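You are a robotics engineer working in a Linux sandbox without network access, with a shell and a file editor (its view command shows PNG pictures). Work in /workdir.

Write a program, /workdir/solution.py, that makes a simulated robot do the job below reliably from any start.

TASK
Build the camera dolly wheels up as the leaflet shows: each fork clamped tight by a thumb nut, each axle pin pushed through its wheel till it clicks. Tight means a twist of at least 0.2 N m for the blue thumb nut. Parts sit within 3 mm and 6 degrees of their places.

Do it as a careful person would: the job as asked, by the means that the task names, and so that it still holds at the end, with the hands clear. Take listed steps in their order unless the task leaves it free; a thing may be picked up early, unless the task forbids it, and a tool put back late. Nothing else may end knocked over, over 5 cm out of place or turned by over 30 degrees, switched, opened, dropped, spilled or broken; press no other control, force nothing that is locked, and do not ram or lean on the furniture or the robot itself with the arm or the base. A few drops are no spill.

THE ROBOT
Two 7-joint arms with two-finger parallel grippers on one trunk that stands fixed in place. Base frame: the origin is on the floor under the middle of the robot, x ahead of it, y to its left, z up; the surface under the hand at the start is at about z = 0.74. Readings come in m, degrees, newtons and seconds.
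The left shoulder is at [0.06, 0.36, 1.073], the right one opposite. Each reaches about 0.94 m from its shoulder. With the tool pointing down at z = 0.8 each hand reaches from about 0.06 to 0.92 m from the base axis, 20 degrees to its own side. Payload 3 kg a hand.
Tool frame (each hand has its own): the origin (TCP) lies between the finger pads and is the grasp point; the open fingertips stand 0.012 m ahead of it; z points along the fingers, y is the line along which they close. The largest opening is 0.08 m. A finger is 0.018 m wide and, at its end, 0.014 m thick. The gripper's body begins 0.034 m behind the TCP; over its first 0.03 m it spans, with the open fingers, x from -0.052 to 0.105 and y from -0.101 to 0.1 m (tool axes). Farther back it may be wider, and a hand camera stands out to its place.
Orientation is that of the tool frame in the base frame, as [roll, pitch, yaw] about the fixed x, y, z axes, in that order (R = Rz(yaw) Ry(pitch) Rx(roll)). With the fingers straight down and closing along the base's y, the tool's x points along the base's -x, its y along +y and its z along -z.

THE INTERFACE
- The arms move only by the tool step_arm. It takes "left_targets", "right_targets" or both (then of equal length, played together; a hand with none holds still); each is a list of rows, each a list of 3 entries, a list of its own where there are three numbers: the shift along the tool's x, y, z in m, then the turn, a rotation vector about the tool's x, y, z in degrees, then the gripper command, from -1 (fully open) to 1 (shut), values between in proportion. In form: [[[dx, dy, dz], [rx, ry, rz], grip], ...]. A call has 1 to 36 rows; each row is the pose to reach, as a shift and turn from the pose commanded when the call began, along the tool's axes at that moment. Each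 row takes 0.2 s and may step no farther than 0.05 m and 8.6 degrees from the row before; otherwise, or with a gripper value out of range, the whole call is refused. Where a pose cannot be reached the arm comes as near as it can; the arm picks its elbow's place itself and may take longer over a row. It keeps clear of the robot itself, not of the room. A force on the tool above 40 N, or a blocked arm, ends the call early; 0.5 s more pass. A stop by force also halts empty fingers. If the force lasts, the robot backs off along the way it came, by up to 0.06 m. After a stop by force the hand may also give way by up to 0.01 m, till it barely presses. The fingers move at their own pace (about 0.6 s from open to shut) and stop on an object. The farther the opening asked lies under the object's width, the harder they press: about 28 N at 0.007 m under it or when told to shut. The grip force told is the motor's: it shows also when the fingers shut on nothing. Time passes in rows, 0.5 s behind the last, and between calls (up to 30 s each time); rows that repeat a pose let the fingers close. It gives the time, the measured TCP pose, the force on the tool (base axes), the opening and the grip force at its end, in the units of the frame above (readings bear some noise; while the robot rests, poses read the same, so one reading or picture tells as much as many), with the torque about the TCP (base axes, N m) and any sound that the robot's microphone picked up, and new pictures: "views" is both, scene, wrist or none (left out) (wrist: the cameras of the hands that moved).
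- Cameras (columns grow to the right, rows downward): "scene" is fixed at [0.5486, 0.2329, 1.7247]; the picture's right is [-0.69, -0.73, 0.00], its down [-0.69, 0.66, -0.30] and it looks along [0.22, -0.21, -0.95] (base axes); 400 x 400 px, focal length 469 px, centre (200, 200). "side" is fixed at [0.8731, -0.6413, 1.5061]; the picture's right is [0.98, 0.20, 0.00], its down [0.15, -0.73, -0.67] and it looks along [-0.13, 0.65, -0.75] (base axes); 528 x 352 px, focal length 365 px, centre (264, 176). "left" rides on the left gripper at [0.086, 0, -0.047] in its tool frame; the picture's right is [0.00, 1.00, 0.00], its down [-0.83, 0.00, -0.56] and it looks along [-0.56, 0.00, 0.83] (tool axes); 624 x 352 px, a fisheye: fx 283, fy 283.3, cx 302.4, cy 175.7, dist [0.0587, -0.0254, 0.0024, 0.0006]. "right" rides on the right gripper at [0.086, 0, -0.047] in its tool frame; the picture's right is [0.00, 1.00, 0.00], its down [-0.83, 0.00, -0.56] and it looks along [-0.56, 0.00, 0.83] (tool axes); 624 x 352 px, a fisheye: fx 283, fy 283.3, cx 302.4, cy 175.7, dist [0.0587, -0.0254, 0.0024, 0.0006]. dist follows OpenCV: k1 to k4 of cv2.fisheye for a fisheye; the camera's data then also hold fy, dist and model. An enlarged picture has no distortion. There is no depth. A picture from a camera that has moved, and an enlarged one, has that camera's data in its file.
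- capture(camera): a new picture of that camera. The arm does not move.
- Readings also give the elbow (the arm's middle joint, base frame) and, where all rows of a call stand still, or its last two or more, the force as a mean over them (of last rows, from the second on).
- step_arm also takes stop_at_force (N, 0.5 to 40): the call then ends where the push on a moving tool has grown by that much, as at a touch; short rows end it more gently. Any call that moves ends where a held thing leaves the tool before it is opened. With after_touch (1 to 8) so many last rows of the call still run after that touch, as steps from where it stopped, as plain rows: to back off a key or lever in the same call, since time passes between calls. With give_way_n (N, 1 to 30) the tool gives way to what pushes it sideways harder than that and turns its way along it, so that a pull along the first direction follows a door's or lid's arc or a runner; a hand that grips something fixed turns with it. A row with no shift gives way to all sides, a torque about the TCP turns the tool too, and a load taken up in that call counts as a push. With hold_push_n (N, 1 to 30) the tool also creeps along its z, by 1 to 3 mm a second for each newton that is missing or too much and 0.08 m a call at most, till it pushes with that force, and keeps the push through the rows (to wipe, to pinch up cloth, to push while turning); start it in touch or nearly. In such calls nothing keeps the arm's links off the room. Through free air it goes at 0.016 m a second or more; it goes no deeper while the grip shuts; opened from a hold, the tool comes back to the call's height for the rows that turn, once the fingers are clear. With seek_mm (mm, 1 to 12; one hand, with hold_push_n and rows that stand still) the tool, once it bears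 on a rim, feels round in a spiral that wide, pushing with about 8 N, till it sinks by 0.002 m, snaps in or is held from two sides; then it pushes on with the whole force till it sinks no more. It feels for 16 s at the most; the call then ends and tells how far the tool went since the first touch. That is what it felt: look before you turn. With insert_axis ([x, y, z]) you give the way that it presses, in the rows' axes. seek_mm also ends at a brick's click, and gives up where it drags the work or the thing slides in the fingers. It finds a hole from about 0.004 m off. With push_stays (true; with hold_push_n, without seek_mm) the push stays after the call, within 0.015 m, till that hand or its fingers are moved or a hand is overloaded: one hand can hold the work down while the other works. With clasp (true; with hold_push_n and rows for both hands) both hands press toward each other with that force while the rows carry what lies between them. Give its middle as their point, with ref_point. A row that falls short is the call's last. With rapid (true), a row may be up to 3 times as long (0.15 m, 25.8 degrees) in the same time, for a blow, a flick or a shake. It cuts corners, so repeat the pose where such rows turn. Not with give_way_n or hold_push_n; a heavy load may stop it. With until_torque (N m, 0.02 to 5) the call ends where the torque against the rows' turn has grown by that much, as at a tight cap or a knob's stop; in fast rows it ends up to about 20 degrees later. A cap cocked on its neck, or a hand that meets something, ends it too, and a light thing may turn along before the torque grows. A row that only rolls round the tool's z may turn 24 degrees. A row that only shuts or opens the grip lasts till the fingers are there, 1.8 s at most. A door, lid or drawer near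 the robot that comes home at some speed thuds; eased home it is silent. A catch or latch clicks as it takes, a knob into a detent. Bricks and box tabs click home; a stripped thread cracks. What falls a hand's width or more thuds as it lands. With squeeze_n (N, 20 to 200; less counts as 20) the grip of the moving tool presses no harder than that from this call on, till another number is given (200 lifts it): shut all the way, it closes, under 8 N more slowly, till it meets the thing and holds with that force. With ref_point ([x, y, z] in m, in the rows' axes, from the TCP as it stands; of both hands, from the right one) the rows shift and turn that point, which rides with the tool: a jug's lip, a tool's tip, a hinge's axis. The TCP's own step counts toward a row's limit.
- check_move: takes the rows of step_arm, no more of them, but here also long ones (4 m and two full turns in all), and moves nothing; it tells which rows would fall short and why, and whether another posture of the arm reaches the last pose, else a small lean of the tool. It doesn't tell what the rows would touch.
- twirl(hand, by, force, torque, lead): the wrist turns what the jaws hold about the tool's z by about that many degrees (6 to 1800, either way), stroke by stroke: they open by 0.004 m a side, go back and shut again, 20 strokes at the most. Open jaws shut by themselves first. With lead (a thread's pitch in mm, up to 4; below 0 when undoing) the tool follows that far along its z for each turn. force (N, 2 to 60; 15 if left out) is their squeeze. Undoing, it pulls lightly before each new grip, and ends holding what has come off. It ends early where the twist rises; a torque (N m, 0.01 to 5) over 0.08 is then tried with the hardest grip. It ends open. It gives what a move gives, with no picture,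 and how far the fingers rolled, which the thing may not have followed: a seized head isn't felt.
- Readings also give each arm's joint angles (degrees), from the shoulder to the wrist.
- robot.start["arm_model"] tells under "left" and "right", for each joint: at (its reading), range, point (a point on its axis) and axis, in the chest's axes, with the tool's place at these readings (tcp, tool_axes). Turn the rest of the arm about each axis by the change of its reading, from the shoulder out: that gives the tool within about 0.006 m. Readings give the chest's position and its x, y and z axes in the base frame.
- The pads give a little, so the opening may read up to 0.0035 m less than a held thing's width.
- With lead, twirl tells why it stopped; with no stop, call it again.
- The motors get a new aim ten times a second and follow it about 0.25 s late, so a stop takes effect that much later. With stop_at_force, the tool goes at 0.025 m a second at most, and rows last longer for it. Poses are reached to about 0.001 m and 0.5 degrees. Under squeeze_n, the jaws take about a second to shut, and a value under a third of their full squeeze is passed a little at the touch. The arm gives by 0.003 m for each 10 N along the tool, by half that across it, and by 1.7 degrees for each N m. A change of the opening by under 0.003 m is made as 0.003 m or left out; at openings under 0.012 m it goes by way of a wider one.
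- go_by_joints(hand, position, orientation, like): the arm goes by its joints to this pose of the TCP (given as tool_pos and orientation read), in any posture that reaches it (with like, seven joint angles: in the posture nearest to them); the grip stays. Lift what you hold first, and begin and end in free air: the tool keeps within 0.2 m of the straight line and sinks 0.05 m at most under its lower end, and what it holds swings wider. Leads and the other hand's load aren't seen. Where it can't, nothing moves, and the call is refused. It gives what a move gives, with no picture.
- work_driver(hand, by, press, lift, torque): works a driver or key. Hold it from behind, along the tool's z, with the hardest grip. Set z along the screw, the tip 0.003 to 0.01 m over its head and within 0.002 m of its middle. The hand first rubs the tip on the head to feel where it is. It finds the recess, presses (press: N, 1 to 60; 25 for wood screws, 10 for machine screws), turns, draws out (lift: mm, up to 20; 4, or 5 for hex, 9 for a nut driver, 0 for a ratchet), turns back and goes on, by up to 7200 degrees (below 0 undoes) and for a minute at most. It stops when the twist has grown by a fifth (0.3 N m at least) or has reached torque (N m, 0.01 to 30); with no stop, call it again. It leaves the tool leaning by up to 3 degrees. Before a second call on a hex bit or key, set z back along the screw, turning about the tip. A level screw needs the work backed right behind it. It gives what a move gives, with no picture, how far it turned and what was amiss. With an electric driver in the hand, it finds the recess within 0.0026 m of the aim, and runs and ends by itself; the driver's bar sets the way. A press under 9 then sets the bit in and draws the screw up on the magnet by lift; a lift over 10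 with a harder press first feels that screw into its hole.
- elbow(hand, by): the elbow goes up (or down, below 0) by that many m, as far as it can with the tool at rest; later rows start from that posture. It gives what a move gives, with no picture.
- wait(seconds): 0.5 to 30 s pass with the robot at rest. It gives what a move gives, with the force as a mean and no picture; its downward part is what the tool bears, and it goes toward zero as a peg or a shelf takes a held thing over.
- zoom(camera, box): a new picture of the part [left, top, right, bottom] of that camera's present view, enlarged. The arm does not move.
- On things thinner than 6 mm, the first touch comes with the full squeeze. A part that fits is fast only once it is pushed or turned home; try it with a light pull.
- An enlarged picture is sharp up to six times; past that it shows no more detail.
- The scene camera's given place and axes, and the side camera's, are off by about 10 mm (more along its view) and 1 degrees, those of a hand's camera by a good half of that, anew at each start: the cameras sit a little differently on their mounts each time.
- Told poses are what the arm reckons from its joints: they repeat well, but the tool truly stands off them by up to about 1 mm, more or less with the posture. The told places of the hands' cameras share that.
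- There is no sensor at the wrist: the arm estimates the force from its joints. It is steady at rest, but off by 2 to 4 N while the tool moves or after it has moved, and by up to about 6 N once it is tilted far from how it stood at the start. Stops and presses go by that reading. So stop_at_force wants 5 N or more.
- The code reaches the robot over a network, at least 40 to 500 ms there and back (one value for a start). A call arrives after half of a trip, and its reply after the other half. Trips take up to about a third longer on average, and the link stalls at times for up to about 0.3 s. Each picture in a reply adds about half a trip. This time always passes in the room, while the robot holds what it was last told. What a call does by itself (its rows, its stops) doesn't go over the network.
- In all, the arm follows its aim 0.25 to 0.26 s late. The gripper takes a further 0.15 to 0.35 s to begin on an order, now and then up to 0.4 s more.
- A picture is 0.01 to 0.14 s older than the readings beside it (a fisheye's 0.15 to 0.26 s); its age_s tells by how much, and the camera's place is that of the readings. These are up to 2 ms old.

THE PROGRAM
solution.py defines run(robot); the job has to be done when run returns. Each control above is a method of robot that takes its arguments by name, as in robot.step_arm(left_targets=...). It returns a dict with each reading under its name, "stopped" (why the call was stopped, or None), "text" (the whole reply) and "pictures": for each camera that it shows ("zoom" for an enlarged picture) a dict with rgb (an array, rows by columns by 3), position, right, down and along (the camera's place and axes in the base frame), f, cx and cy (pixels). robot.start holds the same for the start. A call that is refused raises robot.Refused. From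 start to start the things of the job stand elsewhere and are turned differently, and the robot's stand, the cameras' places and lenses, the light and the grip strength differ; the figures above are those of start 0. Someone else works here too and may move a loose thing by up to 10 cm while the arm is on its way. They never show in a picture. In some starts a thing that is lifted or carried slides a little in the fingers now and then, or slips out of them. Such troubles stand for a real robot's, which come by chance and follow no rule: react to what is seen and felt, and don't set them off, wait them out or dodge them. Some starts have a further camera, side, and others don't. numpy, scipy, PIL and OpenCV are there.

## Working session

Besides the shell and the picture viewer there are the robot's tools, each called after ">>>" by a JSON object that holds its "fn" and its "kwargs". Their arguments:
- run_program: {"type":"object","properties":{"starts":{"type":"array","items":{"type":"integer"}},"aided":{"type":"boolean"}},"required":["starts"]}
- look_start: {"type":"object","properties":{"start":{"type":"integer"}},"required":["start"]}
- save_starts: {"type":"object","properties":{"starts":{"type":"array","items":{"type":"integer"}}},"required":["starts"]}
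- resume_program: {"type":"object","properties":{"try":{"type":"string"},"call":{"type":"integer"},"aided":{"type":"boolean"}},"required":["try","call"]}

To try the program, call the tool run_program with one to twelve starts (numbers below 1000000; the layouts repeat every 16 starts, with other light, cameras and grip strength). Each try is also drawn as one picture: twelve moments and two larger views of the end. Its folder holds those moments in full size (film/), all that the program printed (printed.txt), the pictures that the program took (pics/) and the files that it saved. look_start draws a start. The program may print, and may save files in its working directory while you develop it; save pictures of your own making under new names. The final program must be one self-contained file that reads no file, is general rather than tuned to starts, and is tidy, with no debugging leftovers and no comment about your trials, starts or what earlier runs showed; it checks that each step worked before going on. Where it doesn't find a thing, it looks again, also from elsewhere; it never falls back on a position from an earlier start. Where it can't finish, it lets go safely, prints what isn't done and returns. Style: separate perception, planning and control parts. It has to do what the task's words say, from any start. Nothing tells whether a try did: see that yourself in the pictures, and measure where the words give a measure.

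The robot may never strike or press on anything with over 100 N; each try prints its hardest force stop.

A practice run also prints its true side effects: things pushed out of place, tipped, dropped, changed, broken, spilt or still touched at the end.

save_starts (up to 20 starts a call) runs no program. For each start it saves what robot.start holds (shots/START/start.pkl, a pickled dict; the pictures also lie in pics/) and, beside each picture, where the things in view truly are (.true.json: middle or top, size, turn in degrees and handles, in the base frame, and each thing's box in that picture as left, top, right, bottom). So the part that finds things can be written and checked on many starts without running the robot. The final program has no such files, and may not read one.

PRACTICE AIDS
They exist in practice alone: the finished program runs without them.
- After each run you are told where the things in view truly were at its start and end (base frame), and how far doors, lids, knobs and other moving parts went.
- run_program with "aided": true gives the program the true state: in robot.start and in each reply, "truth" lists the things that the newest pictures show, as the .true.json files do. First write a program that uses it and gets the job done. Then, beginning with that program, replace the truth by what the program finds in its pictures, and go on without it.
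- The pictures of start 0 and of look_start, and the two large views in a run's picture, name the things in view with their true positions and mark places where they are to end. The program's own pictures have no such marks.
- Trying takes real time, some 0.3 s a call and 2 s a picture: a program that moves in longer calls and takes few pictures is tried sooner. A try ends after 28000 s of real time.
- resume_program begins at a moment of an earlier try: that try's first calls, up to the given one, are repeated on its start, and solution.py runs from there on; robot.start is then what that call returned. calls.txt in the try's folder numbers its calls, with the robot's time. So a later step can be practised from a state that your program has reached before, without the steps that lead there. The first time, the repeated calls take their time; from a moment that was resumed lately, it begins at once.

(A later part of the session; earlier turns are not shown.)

```bash
cd /workdir; cat src/60_job.py
```

```text
# ----------------------------------------------------------------------------------------------
# The job: handling
# ----------------------------------------------------------------------------------------------

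HOVER_CHANGES = ((0, 0, 0), (-6, 14, -8), (6, -14, -16), (0, 0, -25))
NUT_GRIP_Z = 21.0
NUT_OPENING = WIDTHS["nut"] + 8
STROKE_ADVANCE = THREAD_PITCH * 10 * BRISK_ROLL / 360
TIGHT_NM = 0.2
FIRM_GRIP_N = 36.0


class Fitter:
    """Takes parts up and mounts them."""

    def __init__(self, lookout):
        self.lookout, self.bench = lookout, lookout.bench

    @contextmanager
    def trying(self, tool):
        """Remembers a pose of the hand if it leads to a mishap, so that another is chosen next."""
        try:
            yield
        except Mishap:
            self.bench.failed_poses.append(tool)
            raise

    def hover_over(self, arm, grasp):
        self.lookout.use(arm).preshape(grasp.width + GAPE)
        with self.trying(grasp.tool):
            arm.travel(grasp.tool @ pose(-LOOK_HEIGHT * Z))

    def grab(self, arm, tool, width, name):
        """Goes down round a thing and shuts the fingers on it."""
        arm.move(tool @ pose(-28 * Z))
        if arm.feel(tool) > 3 and arm.feel(tool) > 3:
            raise Mishap(f"the fingers met something on the way to a {name}")
        arm.jaws(0)
        if abs(arm.width - width) > 4:
            raise Mishap(f"the fingers missed a {name}")

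    def seize(self, arm, kind, part, choices):
        """Grips a loose part by the best of the grasps that a function lists for its pose; the pose and the grasp."""
        grasp = cheapest(choices(part))
        for _ in range(3):
            self.hover_over(arm, grasp)
            part = self.lookout.refind(arm, kind, part)
            planned, grasp = grasp, cheapest(choices(part))
            if not grasp:
                raise Mishap(f"a {kind} cannot be grasped as it lies")
            if within(planned.tool, grasp.tool, 10.0, 20.0):
                break
        else:
            self.hover_over(arm, grasp)
        with self.trying(grasp.tool):
            self.grab(arm, grasp.tool, grasp.width, kind)
        return part, grasp

    def take(self, arm, kind, part, choices):
        part, grasp = self.seize(arm, kind, part, choices)
        self.bench.forget(kind, part)
        arm.load = Load(kind, grasp.grip @ pose(difference(grasp.tool, arm.tool)[:3] * (1, 0, 1)), grasp.width)
        arm.lift(32)

    def lay_down(self, arm):
        """Lays the held part on a free spot of the table."""
        bench, kind = self.bench, arm.load.kind
        users = [own_arm(bench.deck, site, self.lookout.arms) for site in bench.sites if kind not in site.parts]
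        place = spare_place(bench, arm, users or [arm])
        if not place:
            raise Mishap(f"there is no room to lay a {kind} down")
        with self.trying(place[1]):
            arm.travel(shifted(place[1], 25 * Z))
        arm.feel(shifted(place[1], -4 * Z))
        arm.let_go()

    def bring(self, arm, site):
        """Carries the held part near its site and looks at both; the tool's pose that would seat the part."""
        bench, kind = self.bench, arm.load.kind
        for attempt, change in enumerate(HOVER_CHANGES):
            placing = cheapest(placings(arm.reach, kind, bench.seat(site, kind), arm.load.grip))
            if not placing:
                raise Mishap(f"the {site.name} site is out of reach")
            spin = pose(yaw=placing[1])
            arm.travel(bench.seat(site, kind) @ spin @ arm.load.grip @ pose(np.add(HOVERS[kind], change)))
            if self.lookout.locate_load_and_site(arm, site):
                tool = bench.seat(site, kind) @ spin @ arm.load.grip
                if lean_of(tool) > 12:
                    raise Mishap(f"the {kind} has swung in the fingers")
                return tool
            if attempt % 2 == 0:
                self.lookout.find_deck()
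        if site.parts == ["fork"]:
            site.parts.pop()
        raise Mishap(f"the {site.name} site was not seen")

    def set_down(self, arm, site, rest, start, allowance, seek=False):
        """Lowers the held part from a height over where it is to rest till it bears there."""
        for _ in range(3):
            tool = shifted(self.bring(arm, site), rest * Z)
            arm.move(shifted(tool, (start + 6) * Z))
            arm.move(shifted(tool, start * Z))
            arm.feel(shifted(tool, -4 * Z))
            if seek and arm.tool[2, 3] - tool[2, 3] > allowance:
                arm.seek()
            if arm.tool[2, 3] - tool[2, 3] <= allowance:
                return
            arm.lift(tool[2, 3] + start + 6 - arm.tool[2, 3])
        raise Mishap(f"the {arm.load.kind} does not go into its seat at the {site.name} site")

    def place_fork(self, arm, site):
        self.set_down(arm, site, 0, STUD_HEIGHT + 2, 1.8, seek=True)

    def finish_fork(self, arm, site):
        step = np.abs(self.lookout.inspect(arm, site, "fork"))
        if step[2] > 2 or step[3:5].max() > 2.5 or step[:2].max() > 12 or step[5] > 8:
            raise Mishap(f"the fork is not seated at the {site.name} site")

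    def place_nut(self, arm, site):
        """Sets the nut on its stud and starts it on the thread."""
        self.set_down(arm, site, STUD_HEIGHT - NUT_SEAT_Z, 3, 1.8)
        stud, start = pose(self.bench.seat(site)[:3, 3]), shifted(arm.tool, -1.5 * Z)
        turns = [pose(-THREAD_PITCH * angle / 360 * Z, -angle) for angle in np.arange(0, max(arm.roll_left(1), 1), 7.5)]
        arm.follow([stud @ step @ inverse(stud) @ start for step in turns])

    def finish_nut(self, arm, site):
        """Screws the nut down till its twist has been felt and it is seen on its seat."""
        felt = False
        for rounds in range(4):
            height = self.lookout.inspect(arm, site, "nut")[2]
            if height < 1.5 and (felt or rounds > 1):
                if not felt:
                    print(f"The nut at the {site.name} site is as tight as the pads get it; its twist was not felt.")
                return
            self.grab_nut(arm, site)
            felt = self.screw_nut(arm, height)
            arm.lift(40)
        raise Mishap(f"the nut at the {site.name} site does not get down to its seat")

    def grab_nut(self, arm, site):
        """Takes hold of the nut on its stud, with the wrist wound back."""
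        place = apply(self.bench.seat(site, "nut"), NUT_GRIP_Z * Z)
        tool = tool_pose(place, arm.reach.middle_heading(pose(place)) + ROLL_SPAN - 5)
        arm.preshape(NUT_OPENING + 1)
        arm.travel(tool @ pose(-32 * Z))
        self.grab(arm, tool, WIDTHS["nut"], "nut")

    def screw_nut(self, arm, height):
        """Runs the nut down from a height and tightens it; whether it then withstands the twist that is asked for.

        The pads slip on a seated nut and each stroke takes it a little farther, so a weak grip needs more of them.
        The torque reading is noisy, so only two strokes in a row that end at their very start count as proof.
        """
        strokes = (height + 1) / STROKE_ADVANCE + 2 + max(0.0, FIRM_GRIP_N - arm.squeeze) / 3
        for _ in range(int(np.ceil(strokes))):
            self.turn_nut(arm)
        withstood = 0
        for _ in range(6):
            withstood = withstood + 1 if self.turn_nut(arm, until_torque=TIGHT_NM) < BRISK_ROLL else 0
            if withstood == 2:
                return True
        return False

    def turn_nut(self, arm, **limit):
        """One stroke of the wrist with the nut between the fingers, and back with them open; its angle."""
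        arm.jaws(0)
        if abs(arm.width - WIDTHS["nut"]) > 4:
            raise Mishap("the fingers lost a nut")
        angle = arm.spin(1, **limit)
        arm.jaws(NUT_OPENING)
        arm.spin(-1)
        return angle

    def place_wheel(self, arm, site):
        self.set_down(arm, site, 0, FORK_TOP + WHEEL_RADIUS - AXLE_Z + 2, 5)

    def finish_wheel(self, arm, site):
        if np.abs(self.lookout.inspect(arm, site, "wheel")[:3]).max() > 3:
            raise Mishap(f"the wheel does not lie in its fork at the {site.name} site")

    def place_pin(self, arm, site):
        """Pushes the pin into fork and wheel from outside, as far as it slides freely."""
        for tries_left in (2, 1, 0):
            tool, outward = self.bring(arm, site), self.bench.seat(site)[:3, 0]
            start = shifted(tool, (PIN_SHAFT + 10) * outward)
            arm.move(shifted(start, 45 * Z), start)
            arm.move(shifted(tool, (PIN_SHAFT + 3) * outward))
            arm.feel(shifted(tool, (PIN_SHAFT - 22) * outward), 15)
            if not tries_left or self.lookout.pin_has_entered(arm, site):
                return
            arm.move(start, shifted(start, 45 * Z), stride=15.0)

    def finish_pin(self, arm, site):
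        """Presses the pin on till its click has been heard and its head is seen against the fork."""
        clicks = arm.clicks
        for rounds in range(4):
            proud = self.lookout.inspect(arm, site, "pin")[0]
            if proud < 1.0 and (arm.clicks > clicks or rounds > 1):
                if arm.clicks == clicks:
                    print(f"The pin at the {site.name} site is as far in as it goes; its click was not heard.")
                return
            self.squeeze_pin(arm, site, proud)
        raise Mishap(f"the pin at the {site.name} site does not click home")

    def squeeze_pin(self, arm, site, proud):
        """Presses a pin home between one finger on its head and one behind the fork."""
        seat = self.bench.seat(site)
        heading = 90 * np.sign(wrapped(heading_of(arm.tool) - yaw_of(seat)))
        tool = seat @ tool_pose(((WALLS[0] + WALLS[-1] + PIN_HEAD + proud) / 2, 0, AXLE_Z + 16), heading)
        arm.jaws(FULL_OPENING)
        arm.move(shifted(tool, 25 * Z))
        if arm.feel(tool) > 3 and arm.feel(tool) > 3:
            raise Mishap("the fingers met something on the way to a pin")
        arm.preshape(0)
        arm.follow([shifted(arm.tool, -share * proud / 2 * seat[:3, 0]) for share in (0, 0, 0.3, 0.6, 1, 1, 1, 1)])
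        arm.jaws(0)
        arm.let_go()

    def draw_deck(self, pull):
        """Pulls the deck over the table by one of its studs or forks."""
        bench, arm, site = self.bench, self.lookout.use(pull.arm), pull.site
        arm.preshape(pull.width + GAPE + 3)
        arm.travel(bench.seat(site) @ pull.grip @ pose(-LOOK_HEIGHT * Z))
        if not self.lookout.locate_site(arm.look(apply(bench.seat(site), (25, 0, 10)), 75), site):
            raise Mishap("the deck is no longer where it was")
        self.grab(arm, bench.seat(site) @ pull.grip, pull.width, "stud")
        arm.move(shifted(arm.tool, pull.shift + 2 * unit(pull.shift)), stride=10.0)
        bench.deck = dragged(bench.deck, site, pull.shift)[-1]
        arm.let_go()
        self.lookout.find_deck()

    def draw_rack(self, arm, pin):
        """Pulls a rack a little nearer by a pin that lies in its notch."""
        pin, _ = self.seize(arm, "pin", pin, partial(mounting_grasps, self.bench, arm.reach, "pin"))
        shift = -RACK_PULL * np.sign(pin[0, 1]) * pin[:3, 1]
        self.bench.note_rack_pull(pin, shift)
        arm.move(shifted(arm.tool, shift), stride=5.0)
        arm.let_go()


# ----------------------------------------------------------------------------------------------
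# The job: the leaflet's steps in order
# ----------------------------------------------------------------------------------------------

PATIENCE = 16


class Job:
    def __init__(self, robot):
        self.arms = [Arm(robot, side) for side in ("left", "right")]
        self.bench = Bench()
        self.lookout = Lookout(self.arms, self.bench)
        self.fitter = Fitter(self.lookout)
        self.spots = [np.array([750.0, 0.0, TABLE_Z])]

    def note_spots(self):
        """Notes where the hand in use has just been, as the likeliest places of a part that goes missing."""
        here, before = (tool[:3, 3] for tool in (self.lookout.active.tool, self.lookout.active.came_from))
        self.spots = [here + min(50, np.linalg.norm(before - here)) * unit(before - here), here, (here + before) / 2]

    def mount(self, arm, kind, part, site):
        def choices(frame):
            return grasps_for(self.bench, arm.reach, kind, site, mounting_grasps(self.bench, arm.reach, kind, frame))

        self.fitter.take(arm, kind, part, choices)
        getattr(self.fitter, "place_" + kind)(arm, site)
        arm.let_go()
        self.finish(arm, kind, site)

    def finish(self, arm, kind, site):
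        site.begun = False
        getattr(self.fitter, "finish_" + kind)(self.lookout.use(arm), site)
        site.parts.append(kind)

    def shift(self, kind, parts):
        """Lays one of these parts down again: upright, out of the way and within reach."""
        plan = next_shift(self.bench, self.arms, kind, parts)
        if not plan:
            raise Mishap(f"no {kind} can be grasped")
        _, arm, part = plan
        self.fitter.take(arm, kind, part, partial(any_grasps, self.bench, arm.reach, kind))
        self.fitter.lay_down(arm)
        self.note_spots()

    def make_way(self, kind):
        """Draws the deck nearer if no site that is due is within reach, else lays a part down better."""
        bench, arms = self.bench, self.arms
        if least_excess(bench.deck, bench.due(kind), arms) > -2 * REACH_DOUBT:
            pull = next_pull(bench, arms, kind)
            if not pull:
                raise Mishap("the deck cannot be drawn within reach")
            if pull.in_the_way:
                self.shift(pull.in_the_way[0][0], [pull.in_the_way[0][1]])
            else:
                self.fitter.draw_deck(pull)
        else:
            awkward = [part for part in bench.loose[kind]
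                       if not any(mounting_grasps(bench, arm.reach, kind, part) for arm in arms)]
            self.shift(kind, awkward or bench.loose[kind])

    def advance(self):
        """Does the one thing that is next; false if a part is nowhere to be found."""
        bench = self.bench
        for kind in filter(bench.lacks, STEPS):
            return self.lookout.search(kind, self.spots) or self.lookout.search(kind, self.spots)
        kind = next(filter(bench.due, STEPS))
        begun = [site for site in bench.due(kind) if site.begun]
        if begun:
            self.finish(own_arm(bench.deck, begun[0], self.arms), kind, begun[0])
        elif pull := next_rack_pull(bench, self.arms, kind):
            self.fitter.draw_rack(*pull[1:])
        elif move := next_move(bench, self.arms, kind, self.lookout.active):
            self.mount(move[1], kind, *move[2:])
        else:
            self.make_way(kind)
        return True

    def free_hand(self):
        """Lays down or lets go what the hand in use holds, and raises it."""
        arm = self.lookout.active
        if arm.load:
            arm.lift(max(0.0, CLEAR_Z + arm.hang(arm.tool) - arm.tool[2, 3]))
            self.fitter.lay_down(arm)
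            self.note_spots()
        elif arm.squeeze > 5 and arm.width > 4:
            arm.let_go()
        elif arm.tool[2, 3] < CLEAR_Z + 20:
            arm.move(arm.tool @ pose(-30 * Z), stride=15.0)

    def build(self):
        """Works through the steps for as long as it gets on."""
        shaken, most, idle = False, 0, 0
        while any(map(self.bench.due, STEPS)) and idle < PATIENCE:
            try:
                if shaken:
                    self.free_hand()
                    self.lookout.find_deck()
                shaken = False
                if not self.advance():
                    return
            except Mishap as mishap:
                print(f"Looking again: {mishap}.")
                if not shaken:
                    self.note_spots()
                shaken = True
            count = len(self.bench.mounted())
            most, idle = max(most, count), 0 if count > most else idle + 1

    def withdraw(self):
        for action in (self.free_hand, self.lookout.active.park):
            try:
                action()
            except Mishap as mishap:
                print(f"While withdrawing, {mishap}.")


def run(robot):
    job = Job(robot)
    try:
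        job.lookout.survey()
        job.build()
    except Mishap as mishap:
        print(f"Giving up: {mishap}.")
    job.withdraw()
    for site in job.bench.sites:
        missing = [kind for kind in STEPS if kind not in site.parts]
        if missing:
            print(f"Not done at the {site.name} site: {', '.join(missing)}.")
```

```bash
cd /workdir; cat src/50_lookout.py src/40_control.py
```

```text
# ----------------------------------------------------------------------------------------------
# The job: looking
# ----------------------------------------------------------------------------------------------

# A view is given by the hand's heading and lean, after the camera's distance or the place that it looks at.
VIEW_ANGLES = ((0, -10), (65, -5), (-30, 0), (135, -8), (25, 12))
CALIBRATION_VIEWS = ((150, 0, 0), (240, 90, -25), (150, 180, 0), (170, 100, 10), (200, 20, -25))
LEAST_SIDES = 4
OVERVIEWS = ((745, 0, 0, -14), (700, 50, 60, -8), (790, -40, -35, -5))
STATIONS = {"left": (270.0, 20.0), "right": (-330.0, -80.0)}
SWEEP = [np.array([x, y, TABLE_Z]) for x in (650, 830) for y in range(-420, 421, 140)]
FOUND = 0.5
HOLE_SEEN = 0.24

# The axis along which each kind of part goes to its seat, and how far from it the part may still be.
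WAYS = {"nut": (Z, 9), "wheel": (Z, 4), "pin": (X, 28)}


class Lookout:
    """Takes the hands' cameras about and keeps the bench up to date with what they show."""

    def __init__(self, arms, bench):
        self.arms, self.bench = arms, bench
        self.active = arms[0]
        self.angles = deque(VIEW_ANGLES)

    def use(self, arm):
        """Clears the table for one arm."""
        if arm is not self.active:
            self.active.park()
        self.active = arm
        return arm

    def look_down(self, point, distance, radius):
        """A view of a spot, each time from another side, by the hand in use if that one gets there."""
        others = [arm for arm in self.arms if arm is not self.active and not self.active.load]
        self.angles.rotate(-1)
        for arm, angles in itertools.product([self.active] + others, self.angles):
            tool = arm.aimed(point, distance, *angles)
            if arm.reach.allows(tool) and arm.reach.sign * tool[1, 3] > -190:
                if not arm.load:
                    arm.preshape(FULL_OPENING)
                self.use(arm).travel(tool)
                return arm.look(point, radius)
        return None

    def overview(self, arm, variant):
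        """Wide views of an arm's half of the table, from the outside inward."""
        x, aside, heading, lean = OVERVIEWS[variant % len(OVERVIEWS)]
        views = []
        for y in STATIONS[arm.side]:
            point = np.array([x, y + aside * arm.reach.sign, TABLE_Z])
            self.use(arm).travel(arm.aimed(point, 340, heading, lean))
            views.append(arm.look(point, 200))
        return views

    def calibrate(self, arm, fork):
        """Finds how the hand's camera is mounted, from a fork seen from several sides."""
        sightings, misfit = [], 0.0
        for side in CALIBRATION_VIEWS:
            point = middle("fork", fork)
            tool = arm.aimed(point, *side)
            if misfit <= 0.6 and arm.reach.allows(tool):
                arm.travel(tool)
                view = arm.look(point, 65)
                score, seen = relocate(view, SHAPES["fork"], fork, point, FREE, slack=26)
                if score >= FOUND:
                    sightings = reconciled(sightings + [(view, seen)])
                    arm.mount, fork, misfit = solve_mount(sightings)
        return len(sightings) >= LEAST_SIDES and misfit <= 0.6

    def calibration_forks(self, arm, views):
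        """The forks in these views, those first that the arm's camera can see from the most sides."""
        def sides(fork):
            return sum(arm.reach.allows(arm.aimed(middle("fork", fork), *side)) for side in CALIBRATION_VIEWS)

        found = [(sides(fork) + score, fork) for view in views for score, fork in detect(view, "fork", LEVEL, 3)
                 if score >= FOUND and sides(fork) >= LEAST_SIDES]
        return [fork for _, fork in leaders(found, 3, partial(overlap, "fork"))]

    def calibrated_overview(self, arm):
        """Calibrates an arm's camera; all the wide views that were taken for it."""
        views = []
        for variant in range(6):
            with suppress(Mishap):
                views += self.overview(arm, variant)
                forks = self.calibration_forks(arm, views[-2:])
                if forks and self.calibrate(arm, forks[variant % len(forks)]):
                    for view in views:
                        view.remount(arm.mount)
                    return views
            arm.mount = NOMINAL_MOUNT
        raise Mishap(f"the {arm.side} camera could not be calibrated")

    def survey(self):
        """Calibrates both cameras and finds the deck and the loose parts."""
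        for arm in self.arms[::-1]:
            arm.park()
        views = [view for arm in self.arms for view in self.calibrated_overview(arm)]
        if not any(self.note_deck(view, FOUND) for view in views[::-2]):
            self.find_deck()
        for kind in STEPS:
            found = [entry for view in views for entry in detect(view, kind) if entry[0] >= SEEN]
            for _, part in leaders(found, len(self.bench.sites), partial(overlap, kind)):
                self.bench.note(kind, at_rest(kind, part))

    def note_deck(self, view, least):
        """Notes the deck's pose if the view bears out the deck itself, or the forks on it, well enough."""
        bench = self.bench
        before = 90 if bench.deck is None else yaw_of(bench.deck)
        for score, deck in detect(view, "deck", count=2):
            deck = at_rest("deck", deck) @ pose(yaw=180 * (abs(wrapped(yaw_of(deck) - before)) > 90))
            forks = [fit(view, SHAPES["fork"], deck @ site.offset, RESTING)[0] for site in bench.sites if site.parts]
            if max(score, np.mean(forks or 0)) >= least:
                bench.deck = deck
                return True
        return False

    def find_deck(self):
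        point = np.array([770.0, -30.0, TABLE_Z]) if self.bench.deck is None else self.bench.deck[:3, 3]
        for distance in (320, 340, 380, 400, 420):
            view = self.look_down(point, distance, 220)
            if view and self.note_deck(view, GLIMPSED):
                return
        raise Mishap("the deck was not found")

    def stray_near(self, kind, spot):
        """The score and the pose of the likeliest part of a kind near a spot that is not known yet."""
        bench, point = self.bench, np.r_[np.clip(spot[:2], (610, -440), (880, 440)), TABLE_Z + 15]
        view = self.look_down(point, 230, 135)
        found = detect_stray(view, kind, bench.things(), point) if view else []
        return best_of([(score - 0.06 * bench.letdowns(kind, part), part) for score, part in found
                        if not bench.knows(kind, part)], (0, None))

    def search(self, kind, spots):
        """Looks for a missing part near these spots, then all over the table; whether it was found."""
        bench = self.bench
        for spot in spots + sorted(SWEEP, key=lambda place: np.linalg.norm(place - spots[0])):
            score, part = first = self.stray_near(kind, spot)
            if SEEN <= score < CERTAIN:
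                score, part = second = self.stray_near(kind, middle(kind, part))
                if score >= SEEN and overlap(kind, part, first[1]):
                    score, part = best_of([first, second])
            if score >= FOUND:
                site = bench.site_holding(kind, part)
                if site:
                    site.begun = True
                else:
                    bench.note(kind, part)
                return True
        return False

    def refind(self, arm, kind, part):
        """The pose of a loose part from close by."""
        bench, shape, point = self.bench, SHAPES[kind], middle(kind, part)
        bench.forget(kind, part, gone=True)
        view = arm.look(point, RADII[kind] + 20).behind(bench.things())
        score, seen = relocate(view, shape, part, point) if is_at_rest(kind, part) else (0, part)
        if score < PLAIN:
            free_score, free = relocate(view, shape, part, point, FREE)
            score, seen = (free_score, free) if free_score > score + 0.1 else (score, seen)
        if score < (SEEN if shows_colour(view, kind, seen) else CERTAIN):
            bench.vanished.append((kind, part))
            raise Mishap(f"a {kind} is no longer where it was")
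        bench.note(kind, seen)
        return seen

    def locate_site(self, view, site):
        """Renews the deck's pose from a close view of one of its sites; whether the view shows that."""
        bench, seat = self.bench, self.bench.seat(site)
        view = view.behind([(kind, frame) for kind, frame in bench.mounted() if not np.allclose(frame, seat)])
        if site.parts:
            score, fork = relocate(view, SHAPES["fork"], seat, seat[:3, 3])
            deck, least = fork @ inverse(site.offset), SEEN
        else:
            (score, deck), least = relocate(view, site.landmarks, bench.deck, seat[:3, 3]), GLIMPSED
        if score >= least:
            stud = np.r_[apply(deck, site.offset[:3, 3])[:2], TABLE_Z + DECK_TOP]
            bench.deck = pose(stud, yaw_of(deck)) @ pose(-site.offset[:3, 3])
        return score >= least

    def locate_load_and_site(self, arm, site):
        """Renews the grip on the held part and the pose of the site below; whether that was seen."""
        kind, part = arm.load.kind, arm.tool @ inverse(arm.load.grip)
        view = arm.look((apply(self.bench.seat(site), (30, 0, 10)) + middle(kind, part)) / 2, 78)
        score, part = held_pose(view, kind, part)
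        if score < GLIMPSED or abs(arm.width - arm.load.width) > 3:
            raise Mishap(f"the {kind} does not sit in the fingers")
        arm.load = arm.load._replace(grip=inverse(part) @ arm.tool)
        if not self.locate_site(view.behind([(kind, part)]), site):
            return False
        if kind == "pin" and not shows_colour(view, "wheel", self.bench.seat(site, "wheel")):
            site.parts.pop()
            raise Mishap(f"the wheel is gone from the {site.name} site")
        return True

    def pin_has_entered(self, arm, site):
        """Whether the held pin is well inside its fork, and has not pushed that along instead."""
        bench, pin = self.bench, arm.tool @ inverse(arm.load.grip)
        wheel = bench.seat(site, "wheel")
        view = arm.look(wheel[:3, 3], 60).behind([("pin", pin), ("wheel", wheel)])
        score, _ = along_its_way(view, "hole", bench.seat(site), -X, 2)
        return score >= HOLE_SEEN and difference(bench.seat(site, "pin"), pin)[0] < PIN_SHAFT - 10

    def inspect(self, arm, site, kind):
        """Looks down on a site for the part that was set on; the step by which it lies from its seat."""
        bench = self.bench
        tools = [(abs(heading), bench.seat(site) @ tool_pose((35, -15 * np.sign(heading), 95), heading))
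                 for heading in (90, -90, 60, -60)]
        tools.sort(key=lambda entry: (-entry[0], abs(arm.reach.roll(entry[1]) - arm.reach.roll(arm.tool))))
        sightings = []
        for tool in filter(arm.reach.allows, (tool for _, tool in tools)):
            arm.travel(tool)
            view, seat, score = arm.look(apply(bench.seat(site), (40, 0, 22)), 70), bench.seat(site, kind), 0
            if kind == "fork":
                score, fork = relocate(view.behind(bench.mounted()), SHAPES[kind], seat, seat[:3, 3], FREE)
                step = difference(seat, fork)
            elif self.locate_site(view.behind([(kind, seat)]), site):
                score, step = along_its_way(view.behind(bench.mounted()), kind, bench.seat(site, kind), *WAYS[kind])
            if score >= SEEN:
                sightings.append((score, step))
            if score >= PLAIN or len(sightings) == 2:
                break
        if not sightings:
            raise Mishap(f"no {kind} is seen at the {site.name} site")
        return best_of(sightings)[1]


# ----------------------------------------------------------------------------------------------
# Control
# ----------------------------------------------------------------------------------------------

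CLEAR_Z = 811.0
FULL_OPENING = 80.0
TOUCH_N = 8.0
BRISK_ROLL = 25.7

Load = namedtuple("Load", "kind grip width")


class Mishap(Exception):
    """A step went wrong in a way that a fresh look and another go may mend."""


class Arm:
    """One arm with its gripper and its camera."""

    def __init__(self, robot, side):
        self.robot, self.side = robot, side
        self.reach = Reach(1 if side == "left" else -1)
        self.lens = robot.start["pictures"][side]
        self.mount = NOMINAL_MOUNT
        self.grip = -1.0
        self.load = None
        self.clicks = 0
        self._read(robot.start)
        self.came_from = self.tool

    def _read(self, reply):
        rotation = Rotation.from_euler("xyz", reply[self.side + "_orientation"], degrees=True).as_matrix()
        self.tool = pose(1000 * np.array(reply[self.side + "_tool_pos"]), rotation=rotation)
        self.width = 1000 * reply[self.side + "_width"]
        self.squeeze = reply[self.side + "_grasp_force"]
        self.wrist = reply[self.side + "_joint angles"][6]
        self.stopped = reply.get("stopped")
        self.clicks += bool(re.search("heard:.*(snap|click)", reply.get("text", "")))

    def _call(self, control, **arguments):
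        try:
            return getattr(self.robot, control)(**arguments)
        except self.robot.Refused as refusal:
            raise Mishap(f"the robot refused a call: {refusal}") from refusal

    def play(self, steps, **options):
        """Runs one call of steps, each from the pose commanded now; true if nothing stopped it."""
        rows = [[np.divide(step[:3], 1000).tolist(), np.array(step[3:], float).tolist(), self.grip] for step in steps]
        self.came_from = self.tool
        self._read(self._call("step_arm", **{self.side + "_targets": rows}, views="none", **options))
        if self.load and self.width < 4:
            kind, self.load = self.load.kind, None
            raise Mishap(f"a {kind} slipped from the fingers")
        return not self.stopped

    def follow(self, poses, **options):
        """Runs through poses and comes to rest at the last; true if nothing stopped it."""
        poses, start = list(poses) + [poses[-1]], self.tool
        for first in range(0, len(poses), 20):
            batch = poses[first:first + 20]
            if not self.play([difference(start, frame) for frame in batch], **options):
                return False
            if not within(self.tool, batch[-1], 10.0, 7.0):
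                raise Mishap(f"the {self.side} arm fell short of its aim")
            start = batch[-1]
        return True

    def move(self, *targets, stride=35.0):
        """Straight lines through free air."""
        if not self.follow(self.reach.path([self.tool, *targets], min(stride, 25.0) if self.load else stride)):
            raise Mishap(f"the {self.side} arm was stopped: {self.stopped}")

    def hang(self, tool):
        """How far the fingers, or what they hold, reach below the tool's point."""
        bottom = lowest(self.load.kind, tool @ inverse(self.load.grip)) if self.load else np.inf
        return max(20.0, tool[2, 3] - bottom)

    def travel(self, target, height=CLEAR_Z):
        """Up till everything passes over a height, across, and down to the target."""
        ends = [] if within(self.tool, target, 15.0, 20.0) else [self.tool, target]
        self.move(*[shifted(end, max(0.0, height + self.hang(end) - end[2, 3]) * Z) for end in ends], target)

    def feel(self, target, force=TOUCH_N):
        """Slowly along a line till the target or a touch; how far short of the target it ended."""
        self.follow(self.reach.path([self.tool, target], 4.0), stop_at_force=force)
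        return np.linalg.norm(target[:3, 3] - self.tool[:3, 3])

    def seek(self):
        """Feels round for a hole with what the fingers hold."""
        self.play([np.zeros(6)] * 2, hold_push_n=TOUCH_N, seek_mm=3)

    def lift(self, height):
        self.move(shifted(self.tool, height * Z), stride=15.0)

    def preshape(self, opening):
        """Sets the opening that the jaws take during the next move."""
        self.grip = float(np.clip(1 - 2 * opening / FULL_OPENING, -1, 1))

    def jaws(self, opening):
        self.preshape(opening)
        self.play([np.zeros(6)] * 2)

    def let_go(self):
        """Opens just enough and draws the fingers back."""
        self.load = None
        self.jaws(max(self.width + 10, 20))
        self.move(self.tool @ pose(-40 * Z), stride=15.0)

    def roll_left(self, way):
        """How far the wrist can still roll, clockwise (1) or back (-1)."""
        return ROLL_SPAN + way * self.reach.sign * (self.wrist - ROLL_MIDDLE)

    def spin(self, way, **limit):
        """Rolls the hand briskly along a thread, clockwise (1) or back (-1), as far as it goes; the angle."""
        step = way * BRISK_ROLL * np.array([0, 0, THREAD_PITCH / 360, 0, 0, 1])
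        count, before = int(self.roll_left(way) // BRISK_ROLL), self.wrist
        if count > 0 and not self.play([step * (k + 1) for k in range(count)], rapid=True, **limit):
            if "torque" not in self.stopped:
                raise Mishap(f"the {self.side} arm was stopped: {self.stopped}")
        return abs(self.wrist - before)

    def park(self):
        self.travel(tool_pose((520, 400 * self.reach.sign, 960), 0), height=880)

    def aimed(self, point, distance, heading, lean):
        """The tool pose from which the camera looks straight at a point; headings count toward the other arm."""
        tool = tool_pose((0, 0, 0), -self.reach.sign * heading, lean)
        return shifted(tool, point - apply(tool @ self.mount, distance * Z))

    def look(self, point, radius):
        """An enlarged view of what lies within a radius of a point."""
        local = apply(inverse(self.tool @ self.mount), point)
        size = np.array(self.lens["rgb"].shape[1::-1])
        half = int(np.clip(self.lens["f"] * np.arctan2(radius, np.linalg.norm(local)), 50, size[1] // 2 - 1))
        centre = np.clip(lens_project(self.lens, local).astype(int), half, size - half)
        reply = self._call("zoom", camera=self.side, box=np.r_[centre - half, centre + half].tolist())
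        return View(reply["pictures"]["zoom"], self.tool, self.mount, self.width)
```

```bash
cd /workdir; ls runs/037_start53; cat runs/037_start53/printed.txt | head -50; cat lg.sh; wc -l runs/037_start53/log.txt; grep -n -i -E "PRINT|Looking|Mishap" runs/037_start53/log.txt | head -40
```

```text
calls.txt
film
film.png
log.txt
ov
pics
printed.txt
recs.pkl
solution.py
states
Looking again: the left arm was stopped: stopped in row 4 (left hand): the held thing left the tool; the commanded pose is now the measured one.
Looking again: a fork slipped from the fingers.
Looking again: the pin has swung in the fingers.
Looking again: no pin is seen at the near left site.
Looking again: the pin has swung in the fingers.
Looking again: no pin is seen at the near left site.
Looking again: the deck was not found.
Looking again: the deck was not found.
Looking again: the deck was not found.
Looking again: the deck was not found.
Looking again: the deck was not found.
Looking again: the deck was not found.
Looking again: the deck was not found.
Looking again: the deck was not found.
Looking again: the deck was not found.
Looking again: the deck was not found.
Not done at the near left site: pin.
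Not done at the far left site: pin.
#!/bin/bash
# lg.sh RUN from to : compact log
sed -n "${2:-1},${3:-99999}p" /workdir/runs/$1*/log.txt | sed -E 's/stop_at_force=([0-9]+)\.?0?/sf\1/; s/the commanded pose is now the measured one//; s/ +/ /g; s/\[ /[/g' | cut -c1-${W:-190}
1218 runs/037_start53/log.txt
```

```bash
cd /workdir; grep -n -E "place_pin|pin" runs/037_start53/log.txt | head -20; cat dev/harness.py
```

```text
96:  79.8 #31 detect p1 pin 1.4s 0.57[773.9 248.  755.5]/70/t0 0.44[813.7 233.6 755.5]/69/t0
97:  79.8 #31 detect p2 pin 0.0s 
98:  79.8 #31 detect p8 pin 1.6s 0.67[ 762.  -295.1  755.5]/-50/t0 0.66[ 795.2 -268.6  755.5]/-51/t0 0.20[ 801.8 -301.   755.5]/-167/t0
99:  79.8 #31 detect p9 pin 1.8s 0.58[ 794.7 -268.5  755.5]/-51/t0 0.29[ 822.8 -286.7  755.5]/178/t0
742:1027.2 #496 == mount left pin [816.8 242.  755.5] near left
743:1027.2 #496 == seize left pin [816.8 242.  755.5] 
745:1031.9 #498 relocate p62 pin 0.80 [ 1.5 -0.5 -0.   0.  -0.  -1.7] at [817.8 243.2 755.5] 67.9 col1
750:1038.7 #502 == place_pin left near left
753:1042.4 #504 held_pose p63 pin 0.57 [ 3.1  0.1  0.6  0.  -9.8 -0. ] at [603.3  39.9 827.4] 96.4 col1
758:1048.2 #507 == pin_has_entered left near left
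760:1048.2 #508 -> pin_has_entered False
764:1051.9 #511 held_pose p65 pin 0.70 [-6.4  0.5  1.1 -0.  27.3 -0.1] at [603.5  38.  834.2] 97.3 col1
770:1068.7 #515 held_pose p67 pin 0.66 [ 0.   0.4 -0.2 -0.  -4.1 -0.2] at [627.5  -6.8 821. ] 99.5 col1
772:1068.7 #515 !! bring the pin has swung in the fingers
784:1081.5 #522 == search pin 
786:1092.4 #524 detect_stray p69 pin 7.1s 0.69[778.  245.7 755.5]/71/t0 0.52[667.6 151.9 755.5]/88/t0 0.63[672.  153.7 748.1]/100/t20 0.63[781.1 248.5 752.8]/69/t0 0.47[659.6 169.6 766.7]/-128/t56 0.38[756.  235.6 772.6]/179/t49
789:1104.4 #527 detect_stray p70 pin 3.0s 0.59[674.4 157.2 755.5]/88/t0 0.63[671.4 154.4 746.5]/87/t0 0.34[690.2 168.  789.5]/71/t26
792:1104.4 #527 == mount left pin [777.  256.4 755.5] near left
793:1104.4 #527 == seize left pin [777.  256.4 755.5] 
795:1109.8 #529 relocate p71 pin 0.84 [ 1.6 -1.1  0.  -0.  -0.  -1.8] at [778.6 257.6 755.5] 68.2 col1
"""Development wrapper: logs calls, fits and overlays of the program in dev/sol.py."""
import sys,time,pickle,os,re,traceback; sys.path.insert(0,'/workdir/dev'); sys.path.insert(0,'/workdir')
import numpy as np, cv2
np.set_printoptions(precision=1,suppress=True,linewidth=200)
def shape_key(S,shape):
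    for k,s in S.SHAPES.items():
        if s is shape: return k
    return 'marks' if len(shape.rods) else 'gripper'
def state_of(job):
    b=job.bench
    return dict(deck=b.deck,sites=[(s.parts,s.begun) for s in b.sites],loose=b.loose,racked=b.racked,vanished=b.vanished,failed_poses=b.failed_poses,pulled_pins=b.pulled_pins,
        mounts=[a.mount for a in job.arms],grips=[a.grip for a in job.arms],active=job.arms.index(job.lookout.active),spots=job.spots)
def restore(job,d):
    b=job.bench; b.deck,b.loose,b.racked,b.vanished,b.failed_poses=(d[k] for k in('deck','loose','racked','vanished','failed_poses'))
    b.pulled_pins=d.get('pulled_pins',[])
    for s,(p,g) in zip(b.sites,d['sites']): s.parts,s.begun=p,g
    for a,m,g in zip(job.arms,d['mounts'],d['grips']): a.mount,a.grip=m,g
    job.lookout.active=job.arms[d['active']]; job.spots=d['spots']
def install(S, robot, n0=0):
    from pv import draw
    log=open('log.txt','w'); st=dict(t=0,n=n0,pic=0,t0=time.time(),depth=0); recs=[]
    def L(*a): print('%6.1f #%d'%(st['t'],st['n']),*a,file=log,flush=True)
    S.L=L; S.st=st
    class R:
        start=robot.start; Refused=robot.Refused
        def __getattr__(s,name):
            f=getattr(robot,name)
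            def call(**kw):
                try: r=f(**kw)
                except robot.Refused as e: L('REFUSED',name,e); raise
                st['n']+=1; st['t']=r.get('time_s',st['t'])
                if 'truth' in r: st['truth']=r['truth']
                if name!='zoom':
                    h='left' if 'left_targets' in kw or kw.get('hand')=='left' else 'right'; rows=kw.get(h+'_targets',[])
                    extra=[l for l in r['text'].split('\n') if not l.startswith(('right_','left_','chest','time_s')) and 'joints allow' not in l and not l.startswith('stopped in row')]
                    stop=re.sub(r'stopped in row (\d+) \(\w+ hand\): the force on the tool changed.*',r'TOUCH\1',r['stopped'] or '')
                    opts=' '.join('%s=%s'%(k,v) for k,v in kw.items() if k not in('views','left_targets','right_targets','hand'))
                    o=r[h+'_orientation']; T=S.pose(rotation=S.Rotation.from_euler('xyz',o,degrees=True).as_matrix())
                    L('   ',('' if name=='step_arm' else name+' ')+h[0],len(rows),opts,np.array(r[h+'_tool_pos'])*1000,'hd%.0f/%.0f'%(S.wrapped(S.heading_of(T)),S.lean_of(T)),'F',np.array(r[h+'_force']),'Tz',r[h+'_wrist_torque'][2],'w%.1f/%.0f'%(r[h+'_width']*1000,r[h+'_grasp_force']),'j7',r[h+'_joint angles'][6],stop,' | '.join(extra))
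                return r
            return call
    os.makedirs('ov',exist_ok=True); os.makedirs('states',exist_ok=True)
    look=S.Arm.look
    def look2(s,*a,**k):
        v=look(s,*a,**k); st['pic']+=1; v.idx=st['pic']; v.shared=dict(n=0,im=None); v.width=s.width
        cv2.imwrite('ov/%03d.png'%v.idx,v.rgb[...,::-1]); return v
    S.Arm.look=look2
    def wrap(name):
        f=getattr(S,name)
        def g(view,what,*a,**k):
            t=time.time(); st['depth']+=1
            try: r=f(view,what,*a,**k)
            finally: st['depth']-=1
            if st['depth']: return r
            kind=what if isinstance(what,str) else shape_key(S,what); shape=S.SHAPES[what] if isinstance(what,str) else what
            if name.startswith('detect'):
                L(name,'p%d'%view.idx,kind,'%.1fs'%(time.time()-t),' '.join('%.2f%s/%d/t%d'%(s,S.middle(kind,x),S.yaw_of(x),S.tilt_of(kind,x)) for s,x in r)); new=[x for s,x in r if s>.4]
            elif name=='along_its_way':
                L(name,'p%d'%view.idx,kind,'%.2f'%r[0],r[1]); new=[S.nudged(a[0],r[1])]
            else:
                L(name,'p%d'%view.idx,kind,'%.2f'%r[0],S.difference(a[0],r[1]),'at',r[1][:3,3],'%.1f'%S.yaw_of(r[1]),'' if kind not in S.COLOUR_SPOTS else 'col%d'%S.shows_colour(view,kind,r[1])); new=[r[1]]
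            recs.append(dict(name=name,idx=view.idx,kind=kind,shape=None if kind in S.SHAPES else (shape.edges,shape.sides),args=a,kw=k,result=r,lens={k:v for k,v in view.lens.items() if k!='rgb'},tool=view.tool,camera=view.camera,width=view.width,
                blockers=[(shape_key(S,sh),fr) for sh,fr in view.blockers[1:]]))
            im=draw(view,[(shape,x) for x in new],base=view.shared['im'],first=view.shared['n']); view.shared['n']+=len(new); view.shared['im']=im
            cv2.imwrite('ov/%03d.jpg'%view.idx,im[...,::-1]); return r
        setattr(S,name,g)
    for n in('detect','detect_stray','relocate','held_pose','along_its_way'): wrap(n)
    sm=S.solve_mount
    def sm2(x):
        r=sm(x); L('mount',np.round(S.difference(S.NOMINAL_MOUNT,r[0]),2).tolist(),'%.2f'%r[2]); return r
    S.solve_mount=sm2
    def show(x):
        if isinstance(x,np.ndarray): return x[:3,3] if x.shape==(4,4) else x
        if isinstance(x,S.Pull): return '%s %s %s'%(x.arm.side,x.site.name,x.shift)
        if isinstance(x,float): return '%.1f'%x
        return getattr(x,'side',getattr(x,'name',x if isinstance(x,(str,int)) else ''))
    def trace(C,name):
        f=getattr(C,name)
        def g(s,*a,**k):
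            if name=='advance':
                pickle.dump(state_of(s),open('states/%d.pkl'%st['n'],'wb')); pickle.dump(recs,open('recs.pkl','wb'))
                L('==== advance',[len(x.parts) for x in s.bench.sites],'deck',s.bench.deck[:2,3],'%.1f'%S.yaw_of(s.bench.deck))
            else: L('==',name,*[show(x) for x in a])
            try: r=f(s,*a,**k)
            except S.Mishap as e:
                if not getattr(e,'told',0): L('!!',name,e); e.told=1
                raise
            if name in('pin_has_entered','calibrate','search'): L('->',name,r)
            return r
        setattr(C,name,g)
    for C in(S.Job,S.Fitter,S.Lookout):
        for n in list(vars(C)):
            if not n.startswith('_') and n not in('use','trying','note_spots','note_deck','locate_site','locate_load_and_site','hover_over','set_down','finish','look_down','stray_near','refind','inspect','take','grab'): trace(C,n)
    def done():
        L('END real %.0fs pics %d'%(time.time()-st['t0'],st['pic'])); pickle.dump(recs,open('recs.pkl','wb'))
    return R(),done
def go(robot,resume=None,patch=None):
    """resume: path of a state file named by its call number."""
    import sol as S
    r,done=install(S,robot,int(os.path.basename(resume)[:-4]) if resume else 0)
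    if resume:
        init=S.Job.__init__; lens=pickle.load(open('/workdir/shots/0/start.pkl','rb'))['pictures']
        def init2(s,robot): init(s,robot); restore(s,pickle.load(open(resume,'rb')))
        S.Job.__init__=init2; S.Lookout.survey=lambda s:None
        pics=robot.start.setdefault('pictures',{})
        for side in('left','right'):
            if side not in pics: pics[side]=lens[side]
    if patch: patch(S)
    try: S.run(r)
    except Exception: S.L(traceback.format_exc()); raise
    finally: done()
```

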